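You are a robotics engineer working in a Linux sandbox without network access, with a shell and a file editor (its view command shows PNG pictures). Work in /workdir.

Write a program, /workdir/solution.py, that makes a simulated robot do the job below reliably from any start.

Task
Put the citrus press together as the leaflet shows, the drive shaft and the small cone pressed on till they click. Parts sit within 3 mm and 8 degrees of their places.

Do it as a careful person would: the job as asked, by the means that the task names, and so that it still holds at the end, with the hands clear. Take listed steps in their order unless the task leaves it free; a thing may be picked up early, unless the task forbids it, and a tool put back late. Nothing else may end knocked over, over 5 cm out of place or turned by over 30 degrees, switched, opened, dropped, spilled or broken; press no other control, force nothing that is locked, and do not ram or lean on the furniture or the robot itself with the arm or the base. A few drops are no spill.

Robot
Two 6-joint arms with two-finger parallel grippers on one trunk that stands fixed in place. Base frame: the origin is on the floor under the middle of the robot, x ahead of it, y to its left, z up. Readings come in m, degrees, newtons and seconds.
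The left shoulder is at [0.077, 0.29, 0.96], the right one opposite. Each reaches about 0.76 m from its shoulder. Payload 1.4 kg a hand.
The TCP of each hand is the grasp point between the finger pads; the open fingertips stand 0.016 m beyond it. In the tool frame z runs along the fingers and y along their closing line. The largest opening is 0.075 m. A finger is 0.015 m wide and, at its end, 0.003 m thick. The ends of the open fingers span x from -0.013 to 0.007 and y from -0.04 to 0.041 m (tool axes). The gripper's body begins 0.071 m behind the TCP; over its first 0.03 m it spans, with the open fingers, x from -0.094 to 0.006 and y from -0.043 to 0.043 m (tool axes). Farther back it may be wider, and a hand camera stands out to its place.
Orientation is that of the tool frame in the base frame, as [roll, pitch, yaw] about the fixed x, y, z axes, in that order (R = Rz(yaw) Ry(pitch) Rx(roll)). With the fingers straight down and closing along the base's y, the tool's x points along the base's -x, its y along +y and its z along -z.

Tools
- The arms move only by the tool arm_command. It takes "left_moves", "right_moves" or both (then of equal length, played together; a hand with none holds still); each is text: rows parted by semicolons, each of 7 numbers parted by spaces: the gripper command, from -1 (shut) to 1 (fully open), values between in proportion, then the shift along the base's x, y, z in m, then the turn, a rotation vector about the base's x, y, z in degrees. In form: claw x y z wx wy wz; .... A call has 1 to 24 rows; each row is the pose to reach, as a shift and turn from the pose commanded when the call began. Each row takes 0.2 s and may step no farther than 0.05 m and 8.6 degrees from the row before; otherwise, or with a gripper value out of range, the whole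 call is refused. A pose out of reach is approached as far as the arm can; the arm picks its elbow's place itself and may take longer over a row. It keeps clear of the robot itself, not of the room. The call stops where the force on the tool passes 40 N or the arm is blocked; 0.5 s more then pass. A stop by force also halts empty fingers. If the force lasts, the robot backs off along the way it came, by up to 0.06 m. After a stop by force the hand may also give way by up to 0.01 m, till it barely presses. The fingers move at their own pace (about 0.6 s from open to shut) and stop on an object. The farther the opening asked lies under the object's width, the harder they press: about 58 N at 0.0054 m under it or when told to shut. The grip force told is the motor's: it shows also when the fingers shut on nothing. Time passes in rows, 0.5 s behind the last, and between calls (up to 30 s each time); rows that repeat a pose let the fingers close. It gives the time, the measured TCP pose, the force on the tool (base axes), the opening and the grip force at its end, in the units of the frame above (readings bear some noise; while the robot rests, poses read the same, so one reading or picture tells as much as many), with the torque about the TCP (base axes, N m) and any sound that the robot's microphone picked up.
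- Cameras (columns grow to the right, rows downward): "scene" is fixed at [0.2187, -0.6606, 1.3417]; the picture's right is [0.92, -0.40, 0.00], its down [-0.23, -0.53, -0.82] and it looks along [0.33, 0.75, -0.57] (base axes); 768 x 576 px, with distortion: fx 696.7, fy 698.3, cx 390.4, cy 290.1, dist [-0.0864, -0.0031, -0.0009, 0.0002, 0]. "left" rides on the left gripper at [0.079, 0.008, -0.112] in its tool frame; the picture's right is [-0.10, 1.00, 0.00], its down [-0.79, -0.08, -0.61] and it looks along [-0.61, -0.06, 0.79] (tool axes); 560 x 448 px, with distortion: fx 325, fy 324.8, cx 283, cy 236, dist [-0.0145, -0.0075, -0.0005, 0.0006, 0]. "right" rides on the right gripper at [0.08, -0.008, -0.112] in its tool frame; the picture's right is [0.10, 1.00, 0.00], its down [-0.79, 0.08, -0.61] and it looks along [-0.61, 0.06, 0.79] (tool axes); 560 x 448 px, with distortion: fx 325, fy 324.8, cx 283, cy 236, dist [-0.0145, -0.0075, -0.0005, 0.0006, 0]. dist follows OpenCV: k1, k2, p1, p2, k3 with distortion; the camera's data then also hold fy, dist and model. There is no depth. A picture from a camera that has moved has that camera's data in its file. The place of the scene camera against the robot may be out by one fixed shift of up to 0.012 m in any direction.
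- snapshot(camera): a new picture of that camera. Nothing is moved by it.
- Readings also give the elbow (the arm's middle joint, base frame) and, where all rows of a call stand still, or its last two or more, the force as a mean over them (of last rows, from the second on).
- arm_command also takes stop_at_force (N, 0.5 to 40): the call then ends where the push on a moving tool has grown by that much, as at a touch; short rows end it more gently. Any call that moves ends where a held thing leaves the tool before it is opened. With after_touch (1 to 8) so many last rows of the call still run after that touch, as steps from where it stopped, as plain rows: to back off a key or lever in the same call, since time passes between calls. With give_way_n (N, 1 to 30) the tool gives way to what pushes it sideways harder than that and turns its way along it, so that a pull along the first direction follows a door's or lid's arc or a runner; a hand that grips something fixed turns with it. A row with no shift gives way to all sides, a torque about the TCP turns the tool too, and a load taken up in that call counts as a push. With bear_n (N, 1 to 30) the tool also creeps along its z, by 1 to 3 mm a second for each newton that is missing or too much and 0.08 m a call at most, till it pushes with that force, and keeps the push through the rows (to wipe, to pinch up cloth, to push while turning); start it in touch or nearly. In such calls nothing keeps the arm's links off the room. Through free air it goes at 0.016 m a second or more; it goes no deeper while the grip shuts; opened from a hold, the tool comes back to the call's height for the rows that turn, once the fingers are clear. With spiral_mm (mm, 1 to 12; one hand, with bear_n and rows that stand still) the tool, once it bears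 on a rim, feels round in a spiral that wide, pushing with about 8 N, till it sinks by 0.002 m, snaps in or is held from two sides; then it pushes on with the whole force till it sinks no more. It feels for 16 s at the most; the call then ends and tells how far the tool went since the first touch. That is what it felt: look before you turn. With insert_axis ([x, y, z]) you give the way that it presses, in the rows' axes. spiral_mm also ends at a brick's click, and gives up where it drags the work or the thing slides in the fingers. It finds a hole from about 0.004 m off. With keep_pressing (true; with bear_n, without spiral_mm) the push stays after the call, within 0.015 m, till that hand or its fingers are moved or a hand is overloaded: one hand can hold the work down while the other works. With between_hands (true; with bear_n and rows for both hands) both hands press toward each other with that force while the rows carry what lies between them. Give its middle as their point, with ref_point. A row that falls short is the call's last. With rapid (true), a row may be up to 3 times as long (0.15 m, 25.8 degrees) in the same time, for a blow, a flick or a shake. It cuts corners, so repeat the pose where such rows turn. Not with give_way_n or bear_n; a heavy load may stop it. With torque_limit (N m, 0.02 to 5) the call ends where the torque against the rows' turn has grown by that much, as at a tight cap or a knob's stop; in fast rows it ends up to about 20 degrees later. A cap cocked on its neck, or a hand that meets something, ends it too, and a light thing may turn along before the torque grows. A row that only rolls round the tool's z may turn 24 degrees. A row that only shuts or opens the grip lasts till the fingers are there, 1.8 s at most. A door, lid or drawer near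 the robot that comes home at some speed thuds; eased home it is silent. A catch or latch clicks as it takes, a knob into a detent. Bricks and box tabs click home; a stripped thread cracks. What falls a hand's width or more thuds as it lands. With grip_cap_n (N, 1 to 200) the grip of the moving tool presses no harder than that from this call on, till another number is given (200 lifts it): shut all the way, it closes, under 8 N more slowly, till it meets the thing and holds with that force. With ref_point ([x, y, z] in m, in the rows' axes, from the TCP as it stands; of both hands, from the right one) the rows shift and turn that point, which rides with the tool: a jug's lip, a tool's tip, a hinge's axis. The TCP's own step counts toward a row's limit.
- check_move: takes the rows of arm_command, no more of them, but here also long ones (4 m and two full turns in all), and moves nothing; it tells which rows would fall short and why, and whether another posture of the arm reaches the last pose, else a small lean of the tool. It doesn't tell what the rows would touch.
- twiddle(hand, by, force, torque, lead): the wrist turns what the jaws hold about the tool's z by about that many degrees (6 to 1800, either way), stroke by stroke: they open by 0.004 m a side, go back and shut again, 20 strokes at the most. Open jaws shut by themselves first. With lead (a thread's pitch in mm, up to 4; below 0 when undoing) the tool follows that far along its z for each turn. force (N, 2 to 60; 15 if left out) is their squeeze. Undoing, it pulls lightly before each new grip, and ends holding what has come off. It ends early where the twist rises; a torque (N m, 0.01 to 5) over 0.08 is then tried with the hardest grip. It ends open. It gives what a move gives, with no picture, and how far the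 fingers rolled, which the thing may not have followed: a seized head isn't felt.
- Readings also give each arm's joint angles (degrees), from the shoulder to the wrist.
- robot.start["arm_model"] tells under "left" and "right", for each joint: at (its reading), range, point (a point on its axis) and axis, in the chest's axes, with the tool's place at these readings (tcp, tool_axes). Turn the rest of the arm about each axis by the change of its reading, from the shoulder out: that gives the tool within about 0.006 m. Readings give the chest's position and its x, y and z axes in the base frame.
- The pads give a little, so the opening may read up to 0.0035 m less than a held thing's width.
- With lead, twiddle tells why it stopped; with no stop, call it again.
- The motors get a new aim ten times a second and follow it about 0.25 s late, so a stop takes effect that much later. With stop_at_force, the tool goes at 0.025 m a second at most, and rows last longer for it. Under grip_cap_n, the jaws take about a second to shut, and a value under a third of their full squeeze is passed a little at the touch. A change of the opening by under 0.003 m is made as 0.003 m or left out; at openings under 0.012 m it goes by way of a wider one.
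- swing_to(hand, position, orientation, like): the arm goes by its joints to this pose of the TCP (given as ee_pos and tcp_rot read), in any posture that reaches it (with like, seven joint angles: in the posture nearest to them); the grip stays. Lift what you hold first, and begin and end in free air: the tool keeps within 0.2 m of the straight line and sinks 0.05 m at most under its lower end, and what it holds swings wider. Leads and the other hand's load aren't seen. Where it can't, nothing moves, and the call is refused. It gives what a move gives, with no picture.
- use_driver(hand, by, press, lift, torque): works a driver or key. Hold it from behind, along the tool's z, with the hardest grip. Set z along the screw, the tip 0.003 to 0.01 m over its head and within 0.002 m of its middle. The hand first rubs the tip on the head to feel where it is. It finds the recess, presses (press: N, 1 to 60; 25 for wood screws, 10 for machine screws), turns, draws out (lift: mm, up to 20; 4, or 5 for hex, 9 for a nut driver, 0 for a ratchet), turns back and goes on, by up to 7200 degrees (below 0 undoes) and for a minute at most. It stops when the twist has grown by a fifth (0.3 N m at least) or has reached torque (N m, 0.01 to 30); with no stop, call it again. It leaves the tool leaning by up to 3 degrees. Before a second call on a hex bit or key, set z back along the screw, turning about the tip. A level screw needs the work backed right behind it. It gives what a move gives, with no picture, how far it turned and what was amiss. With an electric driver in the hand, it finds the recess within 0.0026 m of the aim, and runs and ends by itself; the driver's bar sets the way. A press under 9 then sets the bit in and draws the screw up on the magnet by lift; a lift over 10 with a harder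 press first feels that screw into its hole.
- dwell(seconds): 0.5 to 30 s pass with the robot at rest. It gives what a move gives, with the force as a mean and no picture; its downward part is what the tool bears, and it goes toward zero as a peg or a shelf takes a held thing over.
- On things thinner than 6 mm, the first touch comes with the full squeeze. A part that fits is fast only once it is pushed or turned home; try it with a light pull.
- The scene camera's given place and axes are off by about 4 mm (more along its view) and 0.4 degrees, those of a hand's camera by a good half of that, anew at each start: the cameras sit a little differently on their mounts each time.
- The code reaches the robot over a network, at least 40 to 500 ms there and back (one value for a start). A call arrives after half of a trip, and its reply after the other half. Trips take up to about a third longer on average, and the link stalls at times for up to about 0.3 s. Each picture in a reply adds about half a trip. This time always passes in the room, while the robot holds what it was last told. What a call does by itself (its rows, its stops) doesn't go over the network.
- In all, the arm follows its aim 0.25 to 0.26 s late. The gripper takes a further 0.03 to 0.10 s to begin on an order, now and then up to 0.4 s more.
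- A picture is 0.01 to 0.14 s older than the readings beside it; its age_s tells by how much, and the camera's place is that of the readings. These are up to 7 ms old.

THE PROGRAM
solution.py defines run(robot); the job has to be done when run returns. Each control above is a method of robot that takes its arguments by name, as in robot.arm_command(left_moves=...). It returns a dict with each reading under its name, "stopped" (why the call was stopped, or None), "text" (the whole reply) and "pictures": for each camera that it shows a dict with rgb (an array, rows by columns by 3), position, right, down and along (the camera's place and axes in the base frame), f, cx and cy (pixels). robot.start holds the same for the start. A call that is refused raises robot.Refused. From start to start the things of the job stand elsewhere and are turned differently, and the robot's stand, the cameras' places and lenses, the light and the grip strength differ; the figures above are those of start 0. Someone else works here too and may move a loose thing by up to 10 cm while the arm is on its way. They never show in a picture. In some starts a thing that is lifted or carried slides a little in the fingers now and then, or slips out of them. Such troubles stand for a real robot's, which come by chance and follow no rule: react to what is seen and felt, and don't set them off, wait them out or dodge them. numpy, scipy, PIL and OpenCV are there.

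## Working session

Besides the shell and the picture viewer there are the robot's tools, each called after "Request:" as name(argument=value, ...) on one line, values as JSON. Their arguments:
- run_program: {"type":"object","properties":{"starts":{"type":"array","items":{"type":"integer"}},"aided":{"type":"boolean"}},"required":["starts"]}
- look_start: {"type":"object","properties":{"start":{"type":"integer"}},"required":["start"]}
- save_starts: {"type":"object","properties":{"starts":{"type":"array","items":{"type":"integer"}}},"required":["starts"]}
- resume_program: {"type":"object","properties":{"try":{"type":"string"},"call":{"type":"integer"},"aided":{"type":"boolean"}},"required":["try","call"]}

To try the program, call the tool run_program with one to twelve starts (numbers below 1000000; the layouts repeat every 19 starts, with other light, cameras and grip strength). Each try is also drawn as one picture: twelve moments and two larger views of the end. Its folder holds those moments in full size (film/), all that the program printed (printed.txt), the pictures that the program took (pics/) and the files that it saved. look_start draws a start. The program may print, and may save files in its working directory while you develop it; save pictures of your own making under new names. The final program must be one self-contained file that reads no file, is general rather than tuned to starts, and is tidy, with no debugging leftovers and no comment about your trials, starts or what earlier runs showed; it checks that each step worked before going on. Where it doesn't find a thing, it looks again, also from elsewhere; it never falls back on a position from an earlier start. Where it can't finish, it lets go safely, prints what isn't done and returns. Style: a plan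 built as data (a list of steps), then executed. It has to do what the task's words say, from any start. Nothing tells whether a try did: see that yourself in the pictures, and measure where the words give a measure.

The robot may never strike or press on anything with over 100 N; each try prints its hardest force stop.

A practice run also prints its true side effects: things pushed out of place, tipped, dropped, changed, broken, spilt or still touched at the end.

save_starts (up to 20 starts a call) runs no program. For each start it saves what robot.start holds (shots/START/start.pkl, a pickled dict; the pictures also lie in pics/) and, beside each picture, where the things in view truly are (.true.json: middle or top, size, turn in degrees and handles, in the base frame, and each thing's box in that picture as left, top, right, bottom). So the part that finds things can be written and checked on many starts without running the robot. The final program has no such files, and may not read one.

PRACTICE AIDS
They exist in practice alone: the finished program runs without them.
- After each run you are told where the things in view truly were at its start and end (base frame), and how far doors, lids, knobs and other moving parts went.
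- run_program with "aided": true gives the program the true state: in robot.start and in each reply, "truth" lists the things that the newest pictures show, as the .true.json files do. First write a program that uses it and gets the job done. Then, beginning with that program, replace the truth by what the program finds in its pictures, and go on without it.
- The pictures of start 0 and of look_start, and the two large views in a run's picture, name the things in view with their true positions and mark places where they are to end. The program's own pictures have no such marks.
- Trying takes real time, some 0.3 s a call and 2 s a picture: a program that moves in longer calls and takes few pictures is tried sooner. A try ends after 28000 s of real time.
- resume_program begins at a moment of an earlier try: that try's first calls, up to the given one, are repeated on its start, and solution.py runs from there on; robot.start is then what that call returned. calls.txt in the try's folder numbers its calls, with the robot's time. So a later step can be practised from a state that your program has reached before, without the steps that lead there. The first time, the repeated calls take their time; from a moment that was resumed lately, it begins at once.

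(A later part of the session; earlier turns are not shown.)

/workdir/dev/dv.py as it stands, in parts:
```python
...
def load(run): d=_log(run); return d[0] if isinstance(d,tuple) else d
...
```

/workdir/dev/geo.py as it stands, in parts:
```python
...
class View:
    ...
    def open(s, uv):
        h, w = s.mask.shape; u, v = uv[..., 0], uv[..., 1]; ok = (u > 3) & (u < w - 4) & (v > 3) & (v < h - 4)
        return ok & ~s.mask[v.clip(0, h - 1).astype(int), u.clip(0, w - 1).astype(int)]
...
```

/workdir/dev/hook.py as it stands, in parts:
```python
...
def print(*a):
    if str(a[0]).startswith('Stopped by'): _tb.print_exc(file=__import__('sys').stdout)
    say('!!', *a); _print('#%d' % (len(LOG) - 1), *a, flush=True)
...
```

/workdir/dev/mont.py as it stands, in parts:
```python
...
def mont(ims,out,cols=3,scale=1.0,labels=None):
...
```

Request:
run_program(starts=[97,98,99,100,101,102,103,104,105,106,107,112])

```text
start 97: the program ran to its end; ended at 766 s after 449 calls; force stops 0; side effects: none; picture: runs/021_start97/film.png
truly, at the start (base frame, m): citrus press base middle [0.462, -0.083, 0.772], turned -88.0 degrees; seal ring middle [0.35, -0.049, 0.745], turned 114.0 degrees; juice jug middle [0.529, 0.08, 0.766], turned 50.0 degrees; pulp strainer middle [0.527, -0.222, 0.752], turned -91.0 degrees; pulp wiper middle [0.378, 0.079, 0.753], turned -105.0 degrees; large cone middle [0.283, -0.127, 0.765], turned 172.0 degrees; dust cover middle [0.391, -0.218, 0.787], turned -83.0 degrees; drive shaft middle [0.272, 0.107, 0.79], turned -114.0 degrees; small cone middle [0.259, -0.007, 0.759], turned 131.0 degrees; shaft holder middle [0.272, 0.107, 0.751], turned -114.0 degrees; clear dome middle [0.485, 0.255, 0.782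], turned -90.0 degrees; green jar lid middle [0.315, 0.33, 0.746], turned -90.0 degrees; leaflet middle [0.669, -0.065, 0.885], turned -90.0 degrees; red jar lid middle [0.315, 0.42, 0.746], turned -90.0 degrees
truly, at the end (base frame, m): citrus press base middle [0.462, -0.083, 0.772], turned -88.0 degrees; seal ring middle [0.462, -0.082, 0.795], turned 92.0 degrees; juice jug middle [0.462, -0.089, 0.816], turned -88.0 degrees; pulp strainer middle [0.461, -0.083, 0.847], turned -75.0 degrees; pulp wiper middle [0.462, -0.083, 0.855], turned -88.0 degrees; large cone middle [0.462, -0.083, 0.896], turned 142.0 degrees; dust cover middle [0.46, -0.083, 0.899], turned -67.0 degrees; drive shaft middle [0.462, -0.083, 0.836], turned -178.0 degrees; small cone middle [0.462, -0.083, 0.887], turned 94.0 degrees; clear dome middle [0.485, 0.255, 0.782], turned -90.0 degrees; leaflet middle [0.669, 0.475, 0.885], turned -90.0 degrees
drive shaft: it is not where it was
The citrus press is together.

start 98: the program ran to its end; ended at 787 s after 501 calls; force stops 0; side effects: none; picture: runs/021_start98/film.png
truly, at the start (base frame, m): citrus press base middle [0.496, -0.029, 0.772], turned -80.0 degrees; seal ring middle [0.442, 0.177, 0.745], turned -169.0 degrees; juice jug middle [0.579, 0.13, 0.766], turned 50.0 degrees; pulp strainer middle [0.58, -0.16, 0.752], turned -90.0 degrees; pulp wiper middle [0.439, 0.101, 0.753], turned -81.0 degrees; large cone middle [0.335, -0.156, 0.765], turned 173.0 degrees; dust cover middle [0.447, -0.16, 0.787], turned -90.0 degrees; drive shaft middle [0.339, 0.166, 0.79], turned -81.0 degrees; small cone middle [0.333, -0.057, 0.759], turned -35.0 degrees; shaft holder middle [0.339,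 0.166, 0.751], turned -81.0 degrees; clear dome middle [0.535, 0.305, 0.782], turned -90.0 degrees; green jar lid middle [0.365, 0.38, 0.746], turned -90.0 degrees; leaflet middle [0.719, -0.015, 0.885], turned -90.0 degrees
truly, at the end (base frame, m): citrus press base middle [0.496, -0.029, 0.772], turned -80.0 degrees; seal ring middle [0.496, -0.029, 0.795], turned 169.0 degrees; juice jug middle [0.497, -0.035, 0.816], turned -80.0 degrees; pulp strainer middle [0.496, -0.029, 0.847], turned -95.0 degrees; pulp wiper middle [0.496, -0.028, 0.855], turned -80.0 degrees; large cone middle [0.495, -0.029, 0.896], turned 168.0 degrees; dust cover middle [0.495, -0.029, 0.899], turned -80.0 degrees; drive shaft middle [0.496, -0.029, 0.836], turned -80.0 degrees; small cone middle [0.496, -0.029, 0.887], turned 10.0 degrees; red jar lid middle [0.365, 0.47, 0.746], turned -90.0 degrees; green jar lid middle [0.365, 0.38, 0.746], turned -90.0 degrees; orange jar lid middle [0.365, 0.56, 0.746], turned -90.0 degrees; yoghurt maker middle [0.53, 0.525, 0.766], turned -90.0 degrees; clear dome middle [0.535, 0.305, 0.782], turned -90.0 degrees; shaft holder middle [0.337, 0.166, 0.751], turned -81.0 degrees; orange yoghurt jar middle [0.428, 0.73, 0.773], turned -90.0 degrees
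jug: stopped in row 6 (left hand): the held thing left the tool; the commanded pose is now the measured one
jug: it slipped out of the fingers
jug: it is not where it was
The citrus press is together.

start 99: the program ran to its end; ended at 722 s after 485 calls; force stops 0; side effects: none; picture: runs/021_start99/film.png
truly, at the start (base frame, m): citrus press base middle [0.515, 0.027, 0.772], turned -88.0 degrees; seal ring middle [0.313, 0.173, 0.745], turned 157.0 degrees; juice jug middle [0.579, 0.18, 0.766], turned 50.0 degrees; pulp strainer middle [0.557, -0.11, 0.752], turned -91.0 degrees; pulp wiper middle [0.426, 0.158, 0.753], turned -65.0 degrees; large cone middle [0.395, 0.016, 0.765], turned -22.0 degrees; dust cover middle [0.437, -0.115, 0.787], turned -90.0 degrees; drive shaft middle [0.319, 0.099, 0.79], turned -100.0 degrees; small cone middle [0.324, -0.098, 0.759], turned -170.0 degrees; shaft holder middle [0.319, 0.099, 0.751], turned -100.0 degrees; green jar lid middle [0.365, 0.43, 0.746], turned -90.0 degrees; clear dome middle [0.535, 0.355, 0.782], turned -90.0 degrees; red jar lid middle [0.365, 0.52, 0.746], turned -90.0 degrees; leaflet middle [0.719, 0.035, 0.885], turned -90.0 degrees
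truly, at the end (base frame, m): juice jug middle [0.514, 0.019, 0.816], turned -87.0 degrees; pulp strainer middle [0.513, 0.025, 0.847], turned -107.0 degrees; large cone middle [0.513, 0.024, 0.896], turned -32.0 degrees; dust cover middle [0.512, 0.025, 0.899], turned -71.0 degrees
drive shaft: it does not look as it should
The citrus press is together.

start 100: the program ran to its end; ended at 665 s after 449 calls; force stops 0; side effects: none; picture: runs/021_start100/film.png
truly, at the start (base frame, m): citrus press base middle [0.488, -0.124, 0.772], turned -91.0 degrees; seal ring middle [0.279, -0.154, 0.745], turned 49.0 degrees; juice jug middle [0.529, 0.03, 0.766], turned 50.0 degrees; pulp strainer middle [0.533, -0.259, 0.752], turned -90.0 degrees; pulp wiper middle [0.38, 0.031, 0.753], turned -73.0 degrees; large cone middle [0.36, -0.092, 0.765], turned 114.0 degrees; dust cover middle [0.377, -0.249, 0.787], turned -90.0 degrees; drive shaft middle [0.264, -0.061, 0.79], turned -95.0 degrees; small cone middle [0.31, 0.138, 0.759], turned 164.0 degrees; shaft holder middle [0.264, -0.061, 0.751], turned -95.0 degrees; green jar lid middle [0.315, 0.28, 0.746], turned -90.0 degrees; clear dome middle [0.485, 0.205, 0.782], turned -90.0 degrees; red jar lid middle [0.315, 0.37, 0.746], turned -90.0 degrees; leaflet middle [0.669, -0.115, 0.885], turned -90.0 degrees
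truly, at the end (base frame, m): citrus press base middle [0.488, -0.124, 0.772], turned -91.0 degrees; juice jug middle [0.488, -0.131, 0.816], turned -92.0 degrees; pulp strainer middle [0.488, -0.124, 0.847], turned -89.0 degrees; pulp wiper middle [0.489, -0.124, 0.855], turned -91.0 degrees; large cone middle [0.488, -0.124, 0.896], turned 114.0 degrees; dust cover middle [0.486, -0.125, 0.899], turned -89.0 degrees; drive shaft middle [0.488, -0.124, 0.836], turned 178.0 degrees; small cone middle [0.488, -0.124, 0.887], turned 89.0 degrees; orange jar lid middle [0.315, 0.46, 0.746], turned -90.0 degrees; red jar lid middle [0.315, 0.37, 0.746], turned -90.0 degrees; green jar lid middle [0.315, 0.28, 0.746], turned -90.0 degrees; orange yoghurt jar middle [0.378, 0.63, 0.773], turned -90.0 degrees; yoghurt maker middle [0.48, 0.425, 0.766], turned -90.0 degrees; blue yoghurt jar middle [0.46, 0.585, 0.773], turned -90.0 degrees; green yoghurt jar middle [0.545, 0.585, 0.773], turned -90.0 degrees; clear dome middle [0.485, 0.205, 0.782], turned -90.0 degrees
small cone: the fingers missed it
The citrus press is together.

start 101: the program ran to its end; ended at 823 s after 453 calls; force stops 0; side effects: none; picture: runs/021_start101/film.png
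truly, at the start (base frame, m): citrus press base middle [0.497, -0.081, 0.772], turned -97.0 degrees; seal ring middle [0.36, -0.092, 0.745], turned 125.0 degrees; juice jug middle [0.529, 0.08, 0.766], turned 50.0 degrees; pulp strainer middle [0.523, -0.215, 0.752], turned -87.0 degrees; pulp wiper middle [0.384, 0.057, 0.753], turned -83.0 degrees; large cone middle [0.281, -0.183, 0.765], turned -105.0 degrees; dust cover middle [0.397, -0.21, 0.787], turned -90.0 degrees; drive shaft middle [0.277, 0.047, 0.79], turned -65.0 degrees; small cone middle [0.258, -0.052, 0.759], turned 173.0 degrees; shaft holder middle [0.277, 0.047, 0.751], turned -65.0 degrees; clear dome middle [0.485, 0.255, 0.782], turned -90.0 degrees; green jar lid middle [0.315, 0.33, 0.746], turned -90.0 degrees; leaflet middle [0.669, -0.065, 0.885], turned -90.0 degrees
truly, at the end (base frame, m): citrus press base middle [0.497, -0.081, 0.772], turned -97.0 degrees; seal ring middle [0.497, -0.082, 0.795], turned 137.0 degrees; juice jug middle [0.496, -0.089, 0.816], turned -98.0 degrees; pulp strainer middle [0.496, -0.082, 0.847], turned -80.0 degrees; pulp wiper middle [0.496, -0.081, 0.855], turned -97.0 degrees; large cone middle [0.496, -0.082, 0.896], turned -160.0 degrees; dust cover middle [0.495, -0.082, 0.899], turned -84.0 degrees; drive shaft middle [0.496, -0.081, 0.836], turned -97.0 degrees; small cone middle [0.496, -0.081, 0.887], turned 171.0 degrees; red jar lid middle [0.315, 0.42, 0.746], turned -90.0 degrees; orange jar lid middle [0.315, 0.51, 0.746], turned -90.0 degrees; green jar lid middle [0.315, 0.33, 0.746], turned -90.0 degrees; yoghurt maker middle [0.48, 0.475, 0.766], turned -90.0 degrees; orange yoghurt jar middle [0.378, 0.68, 0.773], turned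 -90.0 degrees; blue yoghurt jar middle [0.46, 0.635, 0.773], turned -90.0 degrees; clear dome middle [0.485, 0.255, 0.782], turned -90.0 degrees
The citrus press is together.

start 102: the program ran to its end; ended at 752 s after 522 calls; force stops 0; side effects: none; picture: runs/021_start102/film.png
truly, at the start (base frame, m): citrus press base middle [0.431, -0.024, 0.772], turned -89.0 degrees; seal ring middle [0.207, -0.105, 0.745], turned 31.0 degrees; juice jug middle [0.479, 0.13, 0.766], turned 50.0 degrees; pulp strainer middle [0.468, -0.174, 0.752], turned -87.0 degrees; pulp wiper middle [0.335, 0.104, 0.753], turned -81.0 degrees; large cone middle [0.219, -0.185, 0.765], turned 6.0 degrees; dust cover middle [0.339, -0.158, 0.787], turned -85.0 degrees; drive shaft middle [0.235, 0.07, 0.79], turned -113.0 degrees; small cone middle [0.247, -0.028, 0.759], turned -5.0 degrees; shaft holder middle [0.235, 0.07, 0.751], turned -113.0 degrees; clear dome middle [0.435, 0.305, 0.782], turned -90.0 degrees; leaflet middle [0.619, -0.015, 0.885], turned -90.0 degrees; green jar lid middle [0.265, 0.38, 0.746], turned -90.0 degrees; red jar lid middle [0.265, 0.47, 0.746], turned -90.0 degrees
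truly, at the end (base frame, m): citrus press base middle [0.431, -0.025, 0.772], turned -87.0 degrees; seal ring middle [0.431, -0.025, 0.795], turned 129.0 degrees; juice jug middle [0.431, -0.032, 0.816], turned -88.0 degrees; pulp strainer middle [0.43, -0.026, 0.847], turned -70.0 degrees; pulp wiper middle [0.431, -0.025, 0.855], turned -89.0 degrees; large cone middle [0.43, -0.026, 0.896], turned 111.0 degrees; dust cover middle [0.43, -0.026, 0.899], turned -85.0 degrees; drive shaft middle [0.431, -0.025, 0.836], turned -178.0 degrees; small cone middle [0.431, -0.025, 0.887], turned 1.0 degrees; red jar lid middle [0.265, 0.47, 0.746], turned -90.0 degrees; green jar lid middle [0.265, 0.38, 0.746], turned -90.0 degrees; orange jar lid middle [0.265, 0.56, 0.746], turned -90.0 degrees; yoghurt maker middle [0.43, 0.525, 0.766], turned -90.0 degrees; clear dome middle [0.435, 0.305, 0.782], turned -90.0 degrees; blue yoghurt jar middle [0.41, 0.685, 0.773], turned -90.0 degrees; orange yoghurt jar middle [0.328, 0.73, 0.773], turned -90.0 degrees
seal ring: it has turned between the fingers
The citrus press is together.

start 103: the program ran to its end; ended at 804 s after 498 calls; force stops 0; side effects: none; picture: runs/021_start103/film.png
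truly, at the start (base frame, m): citrus press base middle [0.371, -0.076, 0.772], turned 92.0 degrees; seal ring middle [0.179, 0.053, 0.745], turned -178.0 degrees; juice jug middle [0.479, 0.08, 0.766], turned 50.0 degrees; pulp strainer middle [0.474, -0.223, 0.752], turned -86.0 degrees; pulp wiper middle [0.311, 0.076, 0.753], turned 68.0 degrees; large cone middle [0.223, -0.098, 0.765], turned 163.0 degrees; dust cover middle [0.33, -0.212, 0.787], turned -83.0 degrees; drive shaft middle [0.217, 0.122, 0.79], turned -84.0 degrees; small cone middle [0.224, -0.219, 0.759], turned 88.0 degrees; shaft holder middle [0.217, 0.122, 0.751], turned -84.0 degrees; clear dome middle [0.435, 0.255, 0.782], turned -90.0 degrees; green jar lid middle [0.265, 0.33, 0.746], turned -90.0 degrees; leaflet middle [0.619, -0.065, 0.885], turned -90.0 degrees; red jar lid middle [0.265, 0.42, 0.746], turned -90.0 degrees
truly, at the end (base frame, m): citrus press base middle [0.37, -0.076, 0.772], turned 91.0 degrees; juice jug middle [0.37, -0.069, 0.816], turned 90.0 degrees; pulp strainer middle [0.37, -0.076, 0.847], turned -70.0 degrees; pulp wiper middle [0.37, -0.075, 0.855], turned 91.0 degrees; large cone middle [0.37, -0.076, 0.896], turned 31.0 degrees; dust cover middle [0.369, -0.077, 0.899], turned -66.0 degrees; drive shaft middle [0.37, -0.076, 0.836], turned 0.0 degrees; small cone middle [0.37, -0.076, 0.887], turned 1.0 degrees; red jar lid middle [0.265, 0.42, 0.746], turned -90.0 degrees; orange jar lid middle [0.265, 0.51, 0.746], turned -90.0 degrees; green jar lid middle [0.265, 0.33, 0.746], turned -90.0 degrees; yoghurt maker middle [0.43, 0.475, 0.766], turned -90.0 degrees; orange yoghurt jar middle [0.328, 0.68, 0.773], turned -90.0 degrees; blue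 yoghurt jar middle [0.41, 0.635, 0.773], turned -90.0 degrees; clear dome middle [0.435, 0.255, 0.782], turned -90.0 degrees; shaft holder middle [0.217, 0.123, 0.751], turned -84.0 degrees
small cone: it needs another grip
large cone: it does not go home
The citrus press is together.

start 104: the program ran to its end; ended at 643 s after 409 calls; force stops 0; side effects: none; picture: runs/021_start104/film.png
truly, at the start (base frame, m): citrus press base middle [0.534, 0.026, 0.772], turned -89.0 degrees; seal ring middle [0.309, 0.046, 0.745], turned 35.0 degrees; juice jug middle [0.578, 0.178, 0.766], turned 46.0 degrees; pulp strainer middle [0.571, -0.104, 0.752], turned -91.0 degrees; pulp wiper middle [0.44, 0.187, 0.753], turned -91.0 degrees; large cone middle [0.326, -0.107, 0.765], turned 28.0 degrees; dust cover middle [0.446, -0.102, 0.787], turned -87.0 degrees; drive shaft middle [0.335, 0.205, 0.79], turned -109.0 degrees; small cone middle [0.379, 0.09, 0.759], turned -21.0 degrees; shaft holder middle [0.335, 0.205, 0.751], turned -109.0 degrees; clear dome middle [0.535, 0.355, 0.782], turned -90.0 degrees; green jar lid middle [0.365, 0.43, 0.746], turned -90.0 degrees
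truly, at the end (base frame, m): citrus press base middle [0.534, 0.026, 0.772], turned -89.0 degrees; juice jug middle [0.533, 0.02, 0.816], turned -89.0 degrees; pulp strainer middle [0.533, 0.026, 0.847], turned -91.0 degrees; pulp wiper middle [0.534, 0.026, 0.855], turned -90.0 degrees; large cone middle [0.533, 0.026, 0.896], turned 58.0 degrees; dust cover middle [0.532, 0.027, 0.899], turned -73.0 degrees; shaft holder middle [0.334, 0.205, 0.751], turned -108.0 degrees; clear dome middle [0.535, 0.355, 0.782], turned -90.0 degrees
The citrus press is together.

start 105: the program ran to its end; ended at 770 s after 395 calls; force stops 0; side effects: none; picture: runs/021_start105/film.png
truly, at the start (base frame, m): citrus press base middle [0.514, -0.085, 0.772], turned -86.0 degrees; seal ring middle [0.346, 0.164, 0.745], turned 118.0 degrees; juice jug middle [0.579, 0.08, 0.766], turned 50.0 degrees; pulp strainer middle [0.58, -0.21, 0.752], turned -90.0 degrees; pulp wiper middle [0.445, 0.08, 0.753], turned -90.0 degrees; large cone middle [0.332, -0.164, 0.765], turned -63.0 degrees; dust cover middle [0.438, -0.223, 0.787], turned -88.0 degrees; drive shaft middle [0.362, 0.07, 0.79], turned -84.0 degrees; small cone middle [0.363, -0.037, 0.759], turned -102.0 degrees; red jar lid middle [0.365, 0.42, 0.746], turned -90.0 degrees; orange jar lid middle [0.365, 0.51, 0.746], turned -90.0 degrees; green jar lid middle [0.365, 0.33, 0.746], turned -90.0 degrees; yoghurt maker middle [0.53, 0.475, 0.766], turned -90.0 degrees; orange yoghurt jar middle [0.428, 0.68, 0.773], turned -90.0 degrees; shaft holder middle [0.362, 0.07, 0.751], turned -84.0 degrees; blue yoghurt jar middle [0.51, 0.635, 0.773], turned -90.0 degrees
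truly, at the end (base frame, m): citrus press base middle [0.514, -0.085, 0.772], turned -86.0 degrees; seal ring middle [0.514, -0.086, 0.795], turned 86.0 degrees; juice jug middle [0.514, -0.093, 0.816], turned -85.0 degrees; pulp strainer middle [0.513, -0.086, 0.847], turned -100.0 degrees; pulp wiper middle [0.514, -0.085, 0.855], turned -86.0 degrees; large cone middle [0.513, -0.086, 0.896], turned -59.0 degrees; dust cover middle [0.512, -0.086, 0.899], turned -69.0 degrees; drive shaft middle [0.514, -0.085, 0.836], turned -87.0 degrees; small cone middle [0.514, -0.085, 0.887], turned -87.0 degrees; red jar lid middle [0.365, 0.42, 0.746], turned -90.0 degrees; green jar lid middle [0.365, 0.33, 0.746], turned -90.0 degrees; yoghurt maker middle [0.53, 0.475, 0.766], turned -90.0 degrees; clear dome middle [0.535, 0.255, 0.782], turned -90.0 degrees
jug: it is not where it was
The citrus press is together.

start 106: the program ran to its end; ended at 772 s after 535 calls; force stops 0; side effects: none; picture: runs/021_start106/film.png
truly, at the start (base frame, m): citrus press base middle [0.603, -0.026, 0.772], turned -96.0 degrees; seal ring middle [0.333, 0.182, 0.745], turned -53.0 degrees; juice jug middle [0.629, 0.13, 0.766], turned 50.0 degrees; pulp strainer middle [0.612, -0.17, 0.752], turned -89.0 degrees; pulp wiper middle [0.414, 0.239, 0.753], turned -92.0 degrees; large cone middle [0.369, -0.066, 0.765], turned -81.0 degrees; dust cover middle [0.472, -0.052, 0.787], turned -90.0 degrees; drive shaft middle [0.409, 0.11, 0.79], turned -103.0 degrees; small cone middle [0.484, -0.17, 0.759], turned -114.0 degrees; shaft holder middle [0.409, 0.11, 0.751], turned -103.0 degrees; green jar lid middle [0.415, 0.38, 0.746], turned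 -90.0 degrees; clear dome middle [0.585, 0.305, 0.782], turned -90.0 degrees; red jar lid middle [0.415, 0.47, 0.746], turned -90.0 degrees
truly, at the end (base frame, m): citrus press base middle [0.602, -0.031, 0.772], turned -92.0 degrees; juice jug middle [0.602, -0.037, 0.816], turned -92.0 degrees; pulp strainer middle [0.602, -0.03, 0.847], turned -48.0 degrees; pulp wiper middle [0.602, -0.031, 0.855], turned -94.0 degrees; large cone middle [0.602, -0.031, 0.896], turned -83.0 degrees; dust cover middle [0.602, -0.03, 0.899], turned -94.0 degrees; red jar lid middle [0.415, 0.47, 0.746], turned -90.0 degrees; green jar lid middle [0.415, 0.38, 0.746], turned -90.0 degrees; orange jar lid middle [0.415, 0.56, 0.746], turned -90.0 degrees; yoghurt maker middle [0.58, 0.525, 0.766], turned -90.0 degrees; clear dome middle [0.585, 0.305, 0.782], turned -90.0 degrees; orange yoghurt jar middle [0.478, 0.73, 0.773], turned -90.0 degrees; shaft holder middle [0.406, 0.111, 0.751], turned -103.0 degrees; blue yoghurt jar middle [0.56, 0.685, 0.773], turned -90.0 degrees
strainer: it is not where it was
dust cover: it does not sit in its place
The citrus press is together.

start 107: the program ran to its end; ended at 657 s after 447 calls; force stops 0; side effects: none; picture: runs/021_start107/film.png
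truly, at the start (base frame, m): citrus press base middle [0.552, 0.024, 0.772], turned -175.0 degrees; seal ring middle [0.371, -0.074, 0.745], turned 94.0 degrees; juice jug middle [0.629, 0.18, 0.766], turned 50.0 degrees; pulp strainer middle [0.62, -0.12, 0.752], turned -82.0 degrees; pulp wiper middle [0.477, 0.205, 0.753], turned -98.0 degrees; large cone middle [0.424, -0.001, 0.765], turned 151.0 degrees; dust cover middle [0.495, -0.123, 0.787], turned -92.0 degrees; drive shaft middle [0.378, 0.214, 0.79], turned -80.0 degrees; small cone middle [0.366, 0.114, 0.759], turned 149.0 degrees; shaft holder middle [0.378, 0.214, 0.751], turned -80.0 degrees; green jar lid middle [0.415, 0.43, 0.746], turned -90.0 degrees; clear dome middle [0.585, 0.355, 0.782], turned -90.0 degrees; red jar lid middle [0.415, 0.52, 0.746], turned -90.0 degrees
truly, at the end (base frame, m): citrus press base middle [0.552, 0.021, 0.772], turned -174.0 degrees; juice jug middle [0.545, 0.02, 0.816], turned -174.0 degrees; pulp strainer middle [0.551, 0.021, 0.847], turned -17.0 degrees; pulp wiper middle [0.552, 0.021, 0.855], turned -175.0 degrees; large cone middle [0.551, 0.021, 0.896], turned 142.0 degrees; dust cover middle [0.551, 0.021, 0.899], turned -84.0 degrees; green jar lid middle [0.415, 0.43, 0.746], turned -90.0 degrees; red jar lid middle [0.415, 0.52, 0.746], turned -90.0 degrees; orange jar lid middle [0.415, 0.61, 0.746], turned -90.0 degrees; shaft holder middle [0.376, 0.214, 0.751], turned -80.0 degrees; clear dome middle [0.585, 0.355, 0.782], turned -90.0 degrees; yoghurt maker middle [0.58, 0.575, 0.766], turned -90.0 degrees
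The citrus press is together.

start 112: the program ran to its end; ended at 589 s after 414 calls; force stops 0; side effects: none; picture: runs/021_start112/film.png
truly, at the start (base frame, m): citrus press base middle [0.395, -0.041, 0.772], turned 0.0 degrees; seal ring middle [0.498, -0.054, 0.745], turned 152.0 degrees; juice jug middle [0.529, 0.13, 0.766], turned 50.0 degrees; pulp strainer middle [0.525, -0.191, 0.752], turned 93.0 degrees; pulp wiper middle [0.363, 0.154, 0.753], turned -88.0 degrees; large cone middle [0.278, -0.173, 0.765], turned 135.0 degrees; dust cover middle [0.397, -0.16, 0.787], turned -90.0 degrees; drive shaft middle [0.267, 0.146, 0.79], turned -118.0 degrees; small cone middle [0.284, 0.044, 0.759], turned 51.0 degrees; shaft holder middle [0.267, 0.146, 0.751], turned -118.0 degrees; clear dome middle [0.485, 0.305, 0.782], turned -90.0 degrees; green jar lid middle [0.315, 0.38, 0.746], turned -90.0 degrees; red jar lid middle [0.315, 0.47, 0.746], turned -90.0 degrees; leaflet middle [0.669, -0.015, 0.885], turned -90.0 degrees
truly, at the end (base frame, m): citrus press base middle [0.395, -0.041, 0.772], turned 0.0 degrees; seal ring middle [0.394, -0.041, 0.795], turned 89.0 degrees; juice jug middle [0.401, -0.04, 0.816], turned 0.0 degrees; pulp strainer middle [0.394, -0.042, 0.847], turned 108.0 degrees; pulp wiper middle [0.395, -0.041, 0.855], turned -91.0 degrees; large cone middle [0.394, -0.04, 0.896], turned 151.0 degrees; dust cover middle [0.393, -0.042, 0.899], turned -75.0 degrees; drive shaft middle [0.395, -0.041, 0.836], turned 178.0 degrees; red jar lid middle [0.315, 0.47, 0.746], turned -90.0 degrees; green jar lid middle [0.315, 0.38, 0.746], turned -90.0 degrees; orange jar lid middle [0.315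, 0.56, 0.746], turned -90.0 degrees; yoghurt maker middle [0.48, 0.525, 0.766], turned -90.0 degrees; clear dome middle [0.485, 0.305, 0.782], turned -90.0 degrees; blue yoghurt jar middle [0.46, 0.685, 0.773], turned -90.0 degrees; shaft holder middle [0.267, 0.144, 0.751], turned -118.0 degrees; leaflet middle [0.669, 0.525, 0.885], turned -90.0 degrees
The citrus press is together.
```

View /workdir/runs/021_start106/film.png

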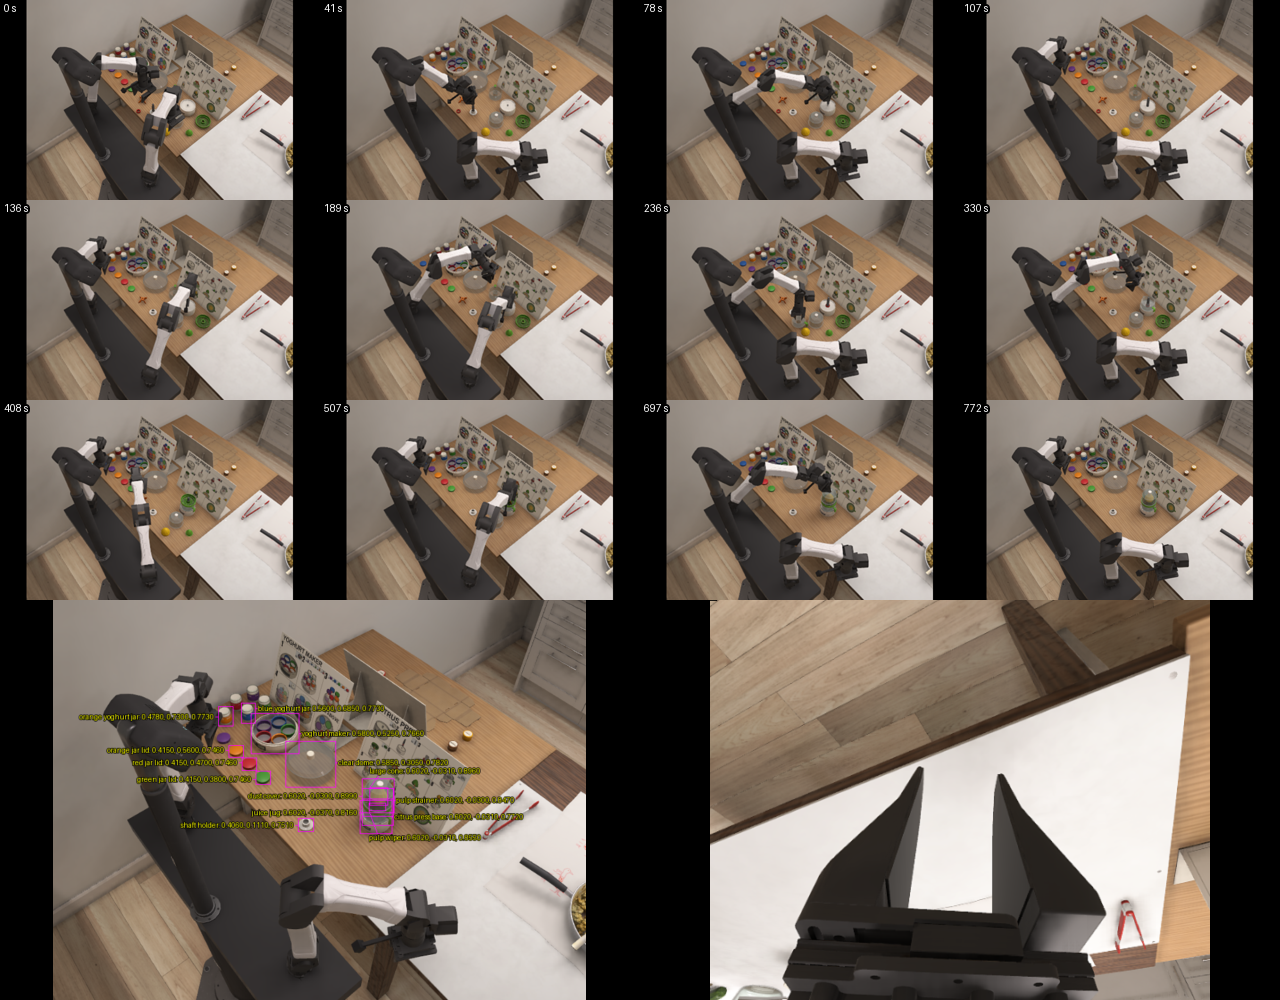

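View /workdir/runs/021_start103/film.png

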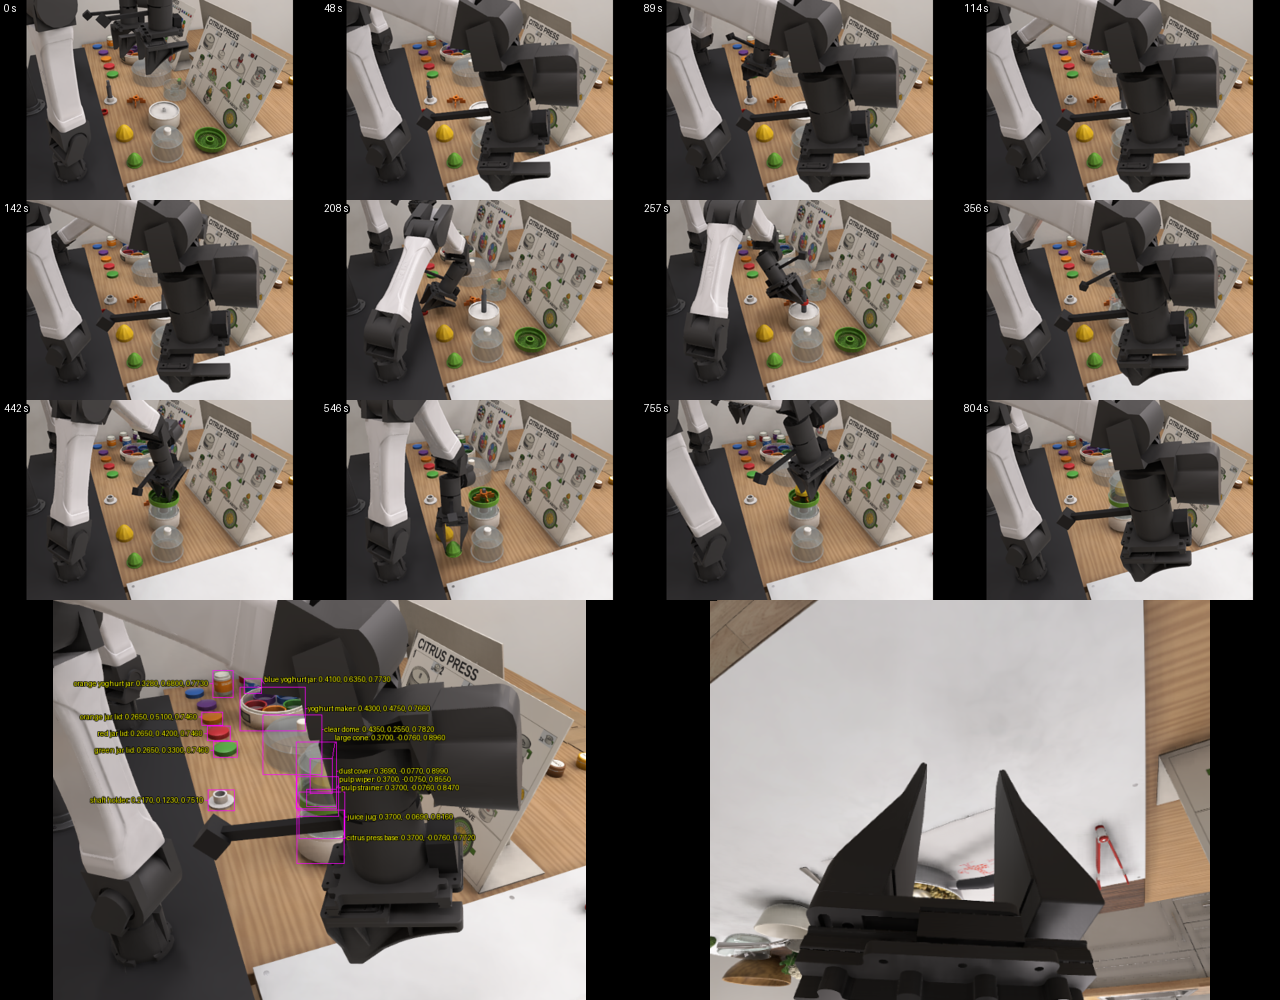

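```bash
cd /workdir/runs && ls 021_start106 021_start106/pics | head -30; ls 021_start106/pics | wc -l; tail -5 021_start106/calls.txt | cut -c1-300; cat 021_start106/printed.txt
```

```text
021_start106:
calls.txt
film
film.png
pics
printed.txt
solution.py

021_start106/pics:
000_left.json
000_left.png
000_right.json
000_right.png
000_scene.json
000_scene.png
004_left.json
004_left.png
008_right.json
008_right.png
012_left.json
012_left.png
016_left.json
016_left.png
028_left.json
028_left.png
031_left.json
031_left.png
035_left.json
035_left.png
068_left.json
150
531 760.0 s arm_command
532 761.8 s arm_command
533 761.8 s snapshot
534 767.5 s arm_command
535 771.7 s arm_command
strainer: it is not where it was
dust cover: it does not sit in its place
The citrus press is together.
```

```bash
cd /workdir && cat dev/mont.py; ls runs/021_start106/pics/*.png | xargs -n1 basename | tr '\n' ' '; echo; grep -v "arm_command$\|snapshot$" runs/021_start106/calls.txt | head -20 | cut -c1-200
```

```text
import sys,cv2,numpy as np,os
def mont(ims,out,cols=3,scale=1.0,labels=None):
    ims=[cv2.imread(i) if isinstance(i,str) else i for i in ims]
    ims=[cv2.resize(i,None,fx=scale,fy=scale,interpolation=cv2.INTER_CUBIC if scale>1 else cv2.INTER_AREA) for i in ims]
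    h=max(i.shape[0] for i in ims);w=max(i.shape[1] for i in ims)
    rows=(len(ims)+cols-1)//cols
    M=np.zeros((rows*h,cols*w,3),np.uint8)
    for k,i in enumerate(ims):
        y,x=k//cols*h,k%cols*w
        M[y:y+i.shape[0],x:x+i.shape[1]]=i
        if labels: cv2.putText(M,str(labels[k]),(x+4,y+16),0,0.5,(0,255,255),1,cv2.LINE_AA)
    cv2.imwrite(out,M)
if __name__=='__main__':
    out,cols,scale=sys.argv[1],int(sys.argv[2]),float(sys.argv[3])
    mont(sys.argv[4:],out,cols,scale,[os.path.basename(a) for a in sys.argv[4:]])
000_left.png 000_right.png 000_scene.png 004_left.png 008_right.png 012_left.png 016_left.png 028_left.png 031_left.png 035_left.png 068_left.png 075_right.png 083_right.png 090_right.png 094_right.png 096_right.png 098_left.png 110_right.png 112_left.png 151_right.png 155_left.png 157_left.png 161_left.png 168_left.png 173_left.png 188_right.png 194_right.png 201_right.png 205_right.png 217_right.png 242_right.png 246_left.png 250_right.png 256_right.png 262_right.png 266_right.png 271_right.png 278_right.png 289_right.png 305_right.png 310_right.png 315_right.png 322_right.png 326_right.png 333_right.png 356_right.png 359_right.png 362_right.png 369_right.png 372_right.png 374_left.png 377_right.png 380_right.png 407_right.png 410_right.png 413_right.png 418_right.png 422_right.png 430_right.png 455_right.png 458_right.png 462_right.png 469_right.png 473_right.png 485_right.png 501_right.png 507_left.png 510_right.png 513_left.png 516_left.png 531_left.png 533_left.png 535_right.png 545_left.png 582_left.png 
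```

```bash
cd /workdir/runs/021_start106/pics && ls *.png | tail -12 | xargs python /workdir/dev/mont.py /workdir/tmp/a.png 4 0.6; grep snapshot ../calls.txt | tail -12
```

```text
428 620.3 s snapshot
439 633.9 s snapshot
455 652.5 s snapshot
460 665.4 s snapshot
463 674.4 s snapshot
466 685.2 s snapshot
469 687.9 s snapshot
483 705.2 s snapshot
485 706.4 s snapshot
487 710.8 s snapshot
497 722.4 s snapshot
533 761.8 s snapshot
```

View /workdir/tmp/a.png

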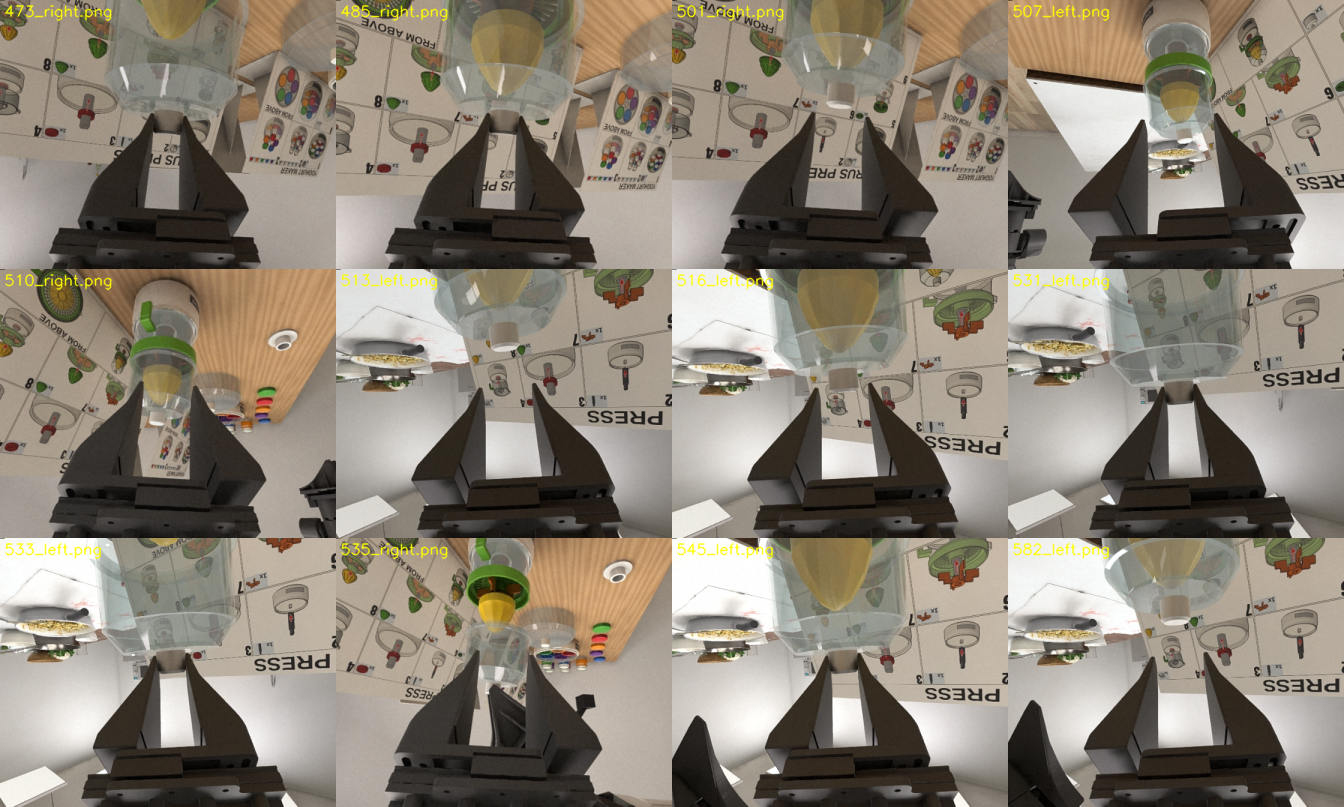

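```bash
cd /workdir && cat > tmp/zz.py <<'E'
import sys,cv2,glob,os,numpy as np
sys.path.insert(0,'dev')
from mont import mont
p='runs/021_start106/pics/'
a=cv2.imread(p+'507_left.png')[0:260,190:390][::-1,::-1]; b=cv2.imread(p+'510_right.png')[10:270,175:375][::-1,::-1]
mont([np.ascontiguousarray(a),np.ascontiguousarray(b)],'tmp/a.png',2,2.6)
# for each try: the last picture in which red shows on the base before the jug, and the last with the small cone
ims=[];lab=[]
for d in sorted(glob.glob('runs/021_start*'),key=lambda s:int(s.split('start')[1])):
    fs=sorted(glob.glob(d+'/pics/*.png'))
    print(d,len(fs))
E
python tmp/zz.py; ls runs/021_start99/film
```

```text
runs/021_start97 63
runs/021_start98 69
runs/021_start99 71
runs/021_start100 66
runs/021_start101 64
runs/021_start102 77
runs/021_start103 77
runs/021_start104 64
runs/021_start105 66
runs/021_start106 75
runs/021_start107 64
runs/021_start112 60
00_0s.png
01_47s.png
02_86s.png
03_120s.png
04_153s.png
05_193s.png
06_239s.png
07_302s.png
08_374s.png
09_488s.png
10_605s.png
11_722s.png
```

View /workdir/tmp/a.png

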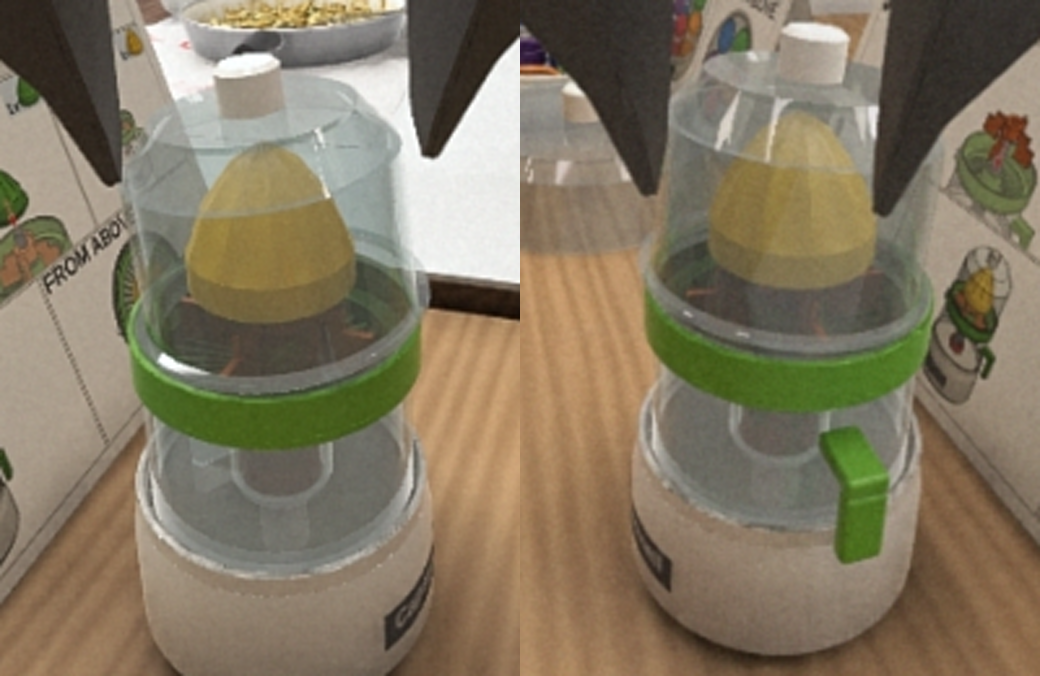

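```bash
cd /workdir && cat > tmp/hid.py <<'E'
import sys,cv2,glob,os,json,numpy as np
sys.path.insert(0,'dev')
from mont import mont
run=sys.argv[1]; B=eval(sys.argv[2]); ims=[];lab=[]
def crop(f,p,r):
    j=json.load(open(f[:-3]+'json')); j=j.get('camera',j) if 'position' not in j else j
    v=np.array(p)-j['position']; d=v@j['along']
    if d<.05: return None
    u,w=j['cx']+j['f']*(v@j['right'])/d,j['cy']+j['f']*(v@j['down'])/d; s=j['f']*r/d
    im=cv2.imread(f)
    if not(0<u<im.shape[1] and 0<w<im.shape[0]): return None
    k=-110/s; return cv2.warpAffine(im,np.array([[k,0,110-k*u],[0,k,110-k*w]]),(220,220),flags=cv2.INTER_CUBIC)
for kind in ('ring','cone'):
  for s,(x,y) in B.items():
    fs=[f for f in sorted(glob.glob(f'runs/{run}_start{s}/pics/*.png')) if 'scene' not in f]; best=None
    for f in fs:
        c=crop(f,(x,y,.805 if kind=='ring' else .885),.07)
        if c is None: continue
        b,g,r=np.moveaxis(c.astype(float)+8,2,0)
        if kind=='ring': ok=((r/g>2.2)&(g/b<1.45)).sum()>150 and ((g/r>1.25)&(g/b>1.6)).sum()<1500
        else:
            if ((g/b>2.6)&(r/g>1.05)&(r/g<1.4))[50:170,50:170].sum()>1500: continue
            ok=((g/r>1.25)&(g/b>1.6)).sum()>3000 and ((r/g>1.7)&(g/b>1.6)).sum()>100
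        if ok: best=c,f
    ims.append(best[0] if best else np.zeros((220,220,3),np.uint8)); lab.append(f'{s} '+(os.path.basename(best[1])[:-4] if best else '-'))
mont(ims,'tmp/a.png',len(B),1,lab)
E
python tmp/hid.py 021 "{99:(.514,.026),100:(.488,-.124),103:(.37,-.076),104:(.534,.026),106:(.602,-.03),107:(.552,.022),112:(.395,-.041)}"
```

```text
(no output)
```

View /workdir/tmp/a.png

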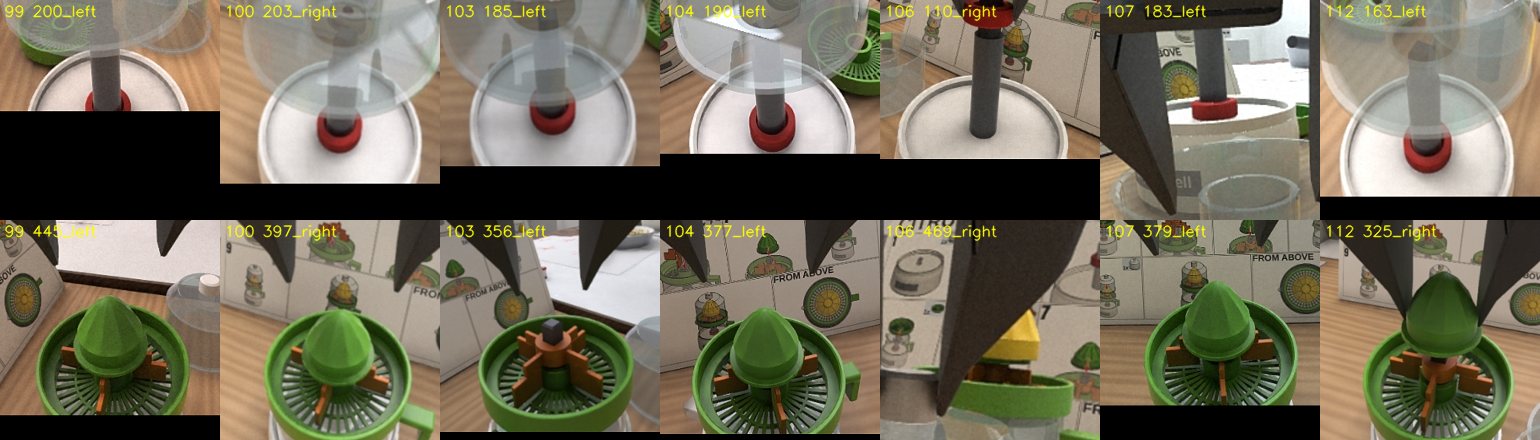

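```bash
cd /workdir/runs && python /workdir/dev/mont.py /workdir/tmp/a.png 4 0.6 021_start106/pics/{151_right,155_left,407_right,410_right}.png; ls 021_start98/pics/*.png | xargs -n1 basename | sed -n 14,34p | tr '\n' ' '
```

```text
086_right.png 091_right.png 097_right.png 099_left.png 113_right.png 115_left.png 158_right.png 162_left.png 165_left.png 173_left.png 178_left.png 181_left.png 185_left.png 188_left.png 196_left.png 202_left.png 215_right.png 218_right.png 222_right.png 227_right.png 238_right.png 
```

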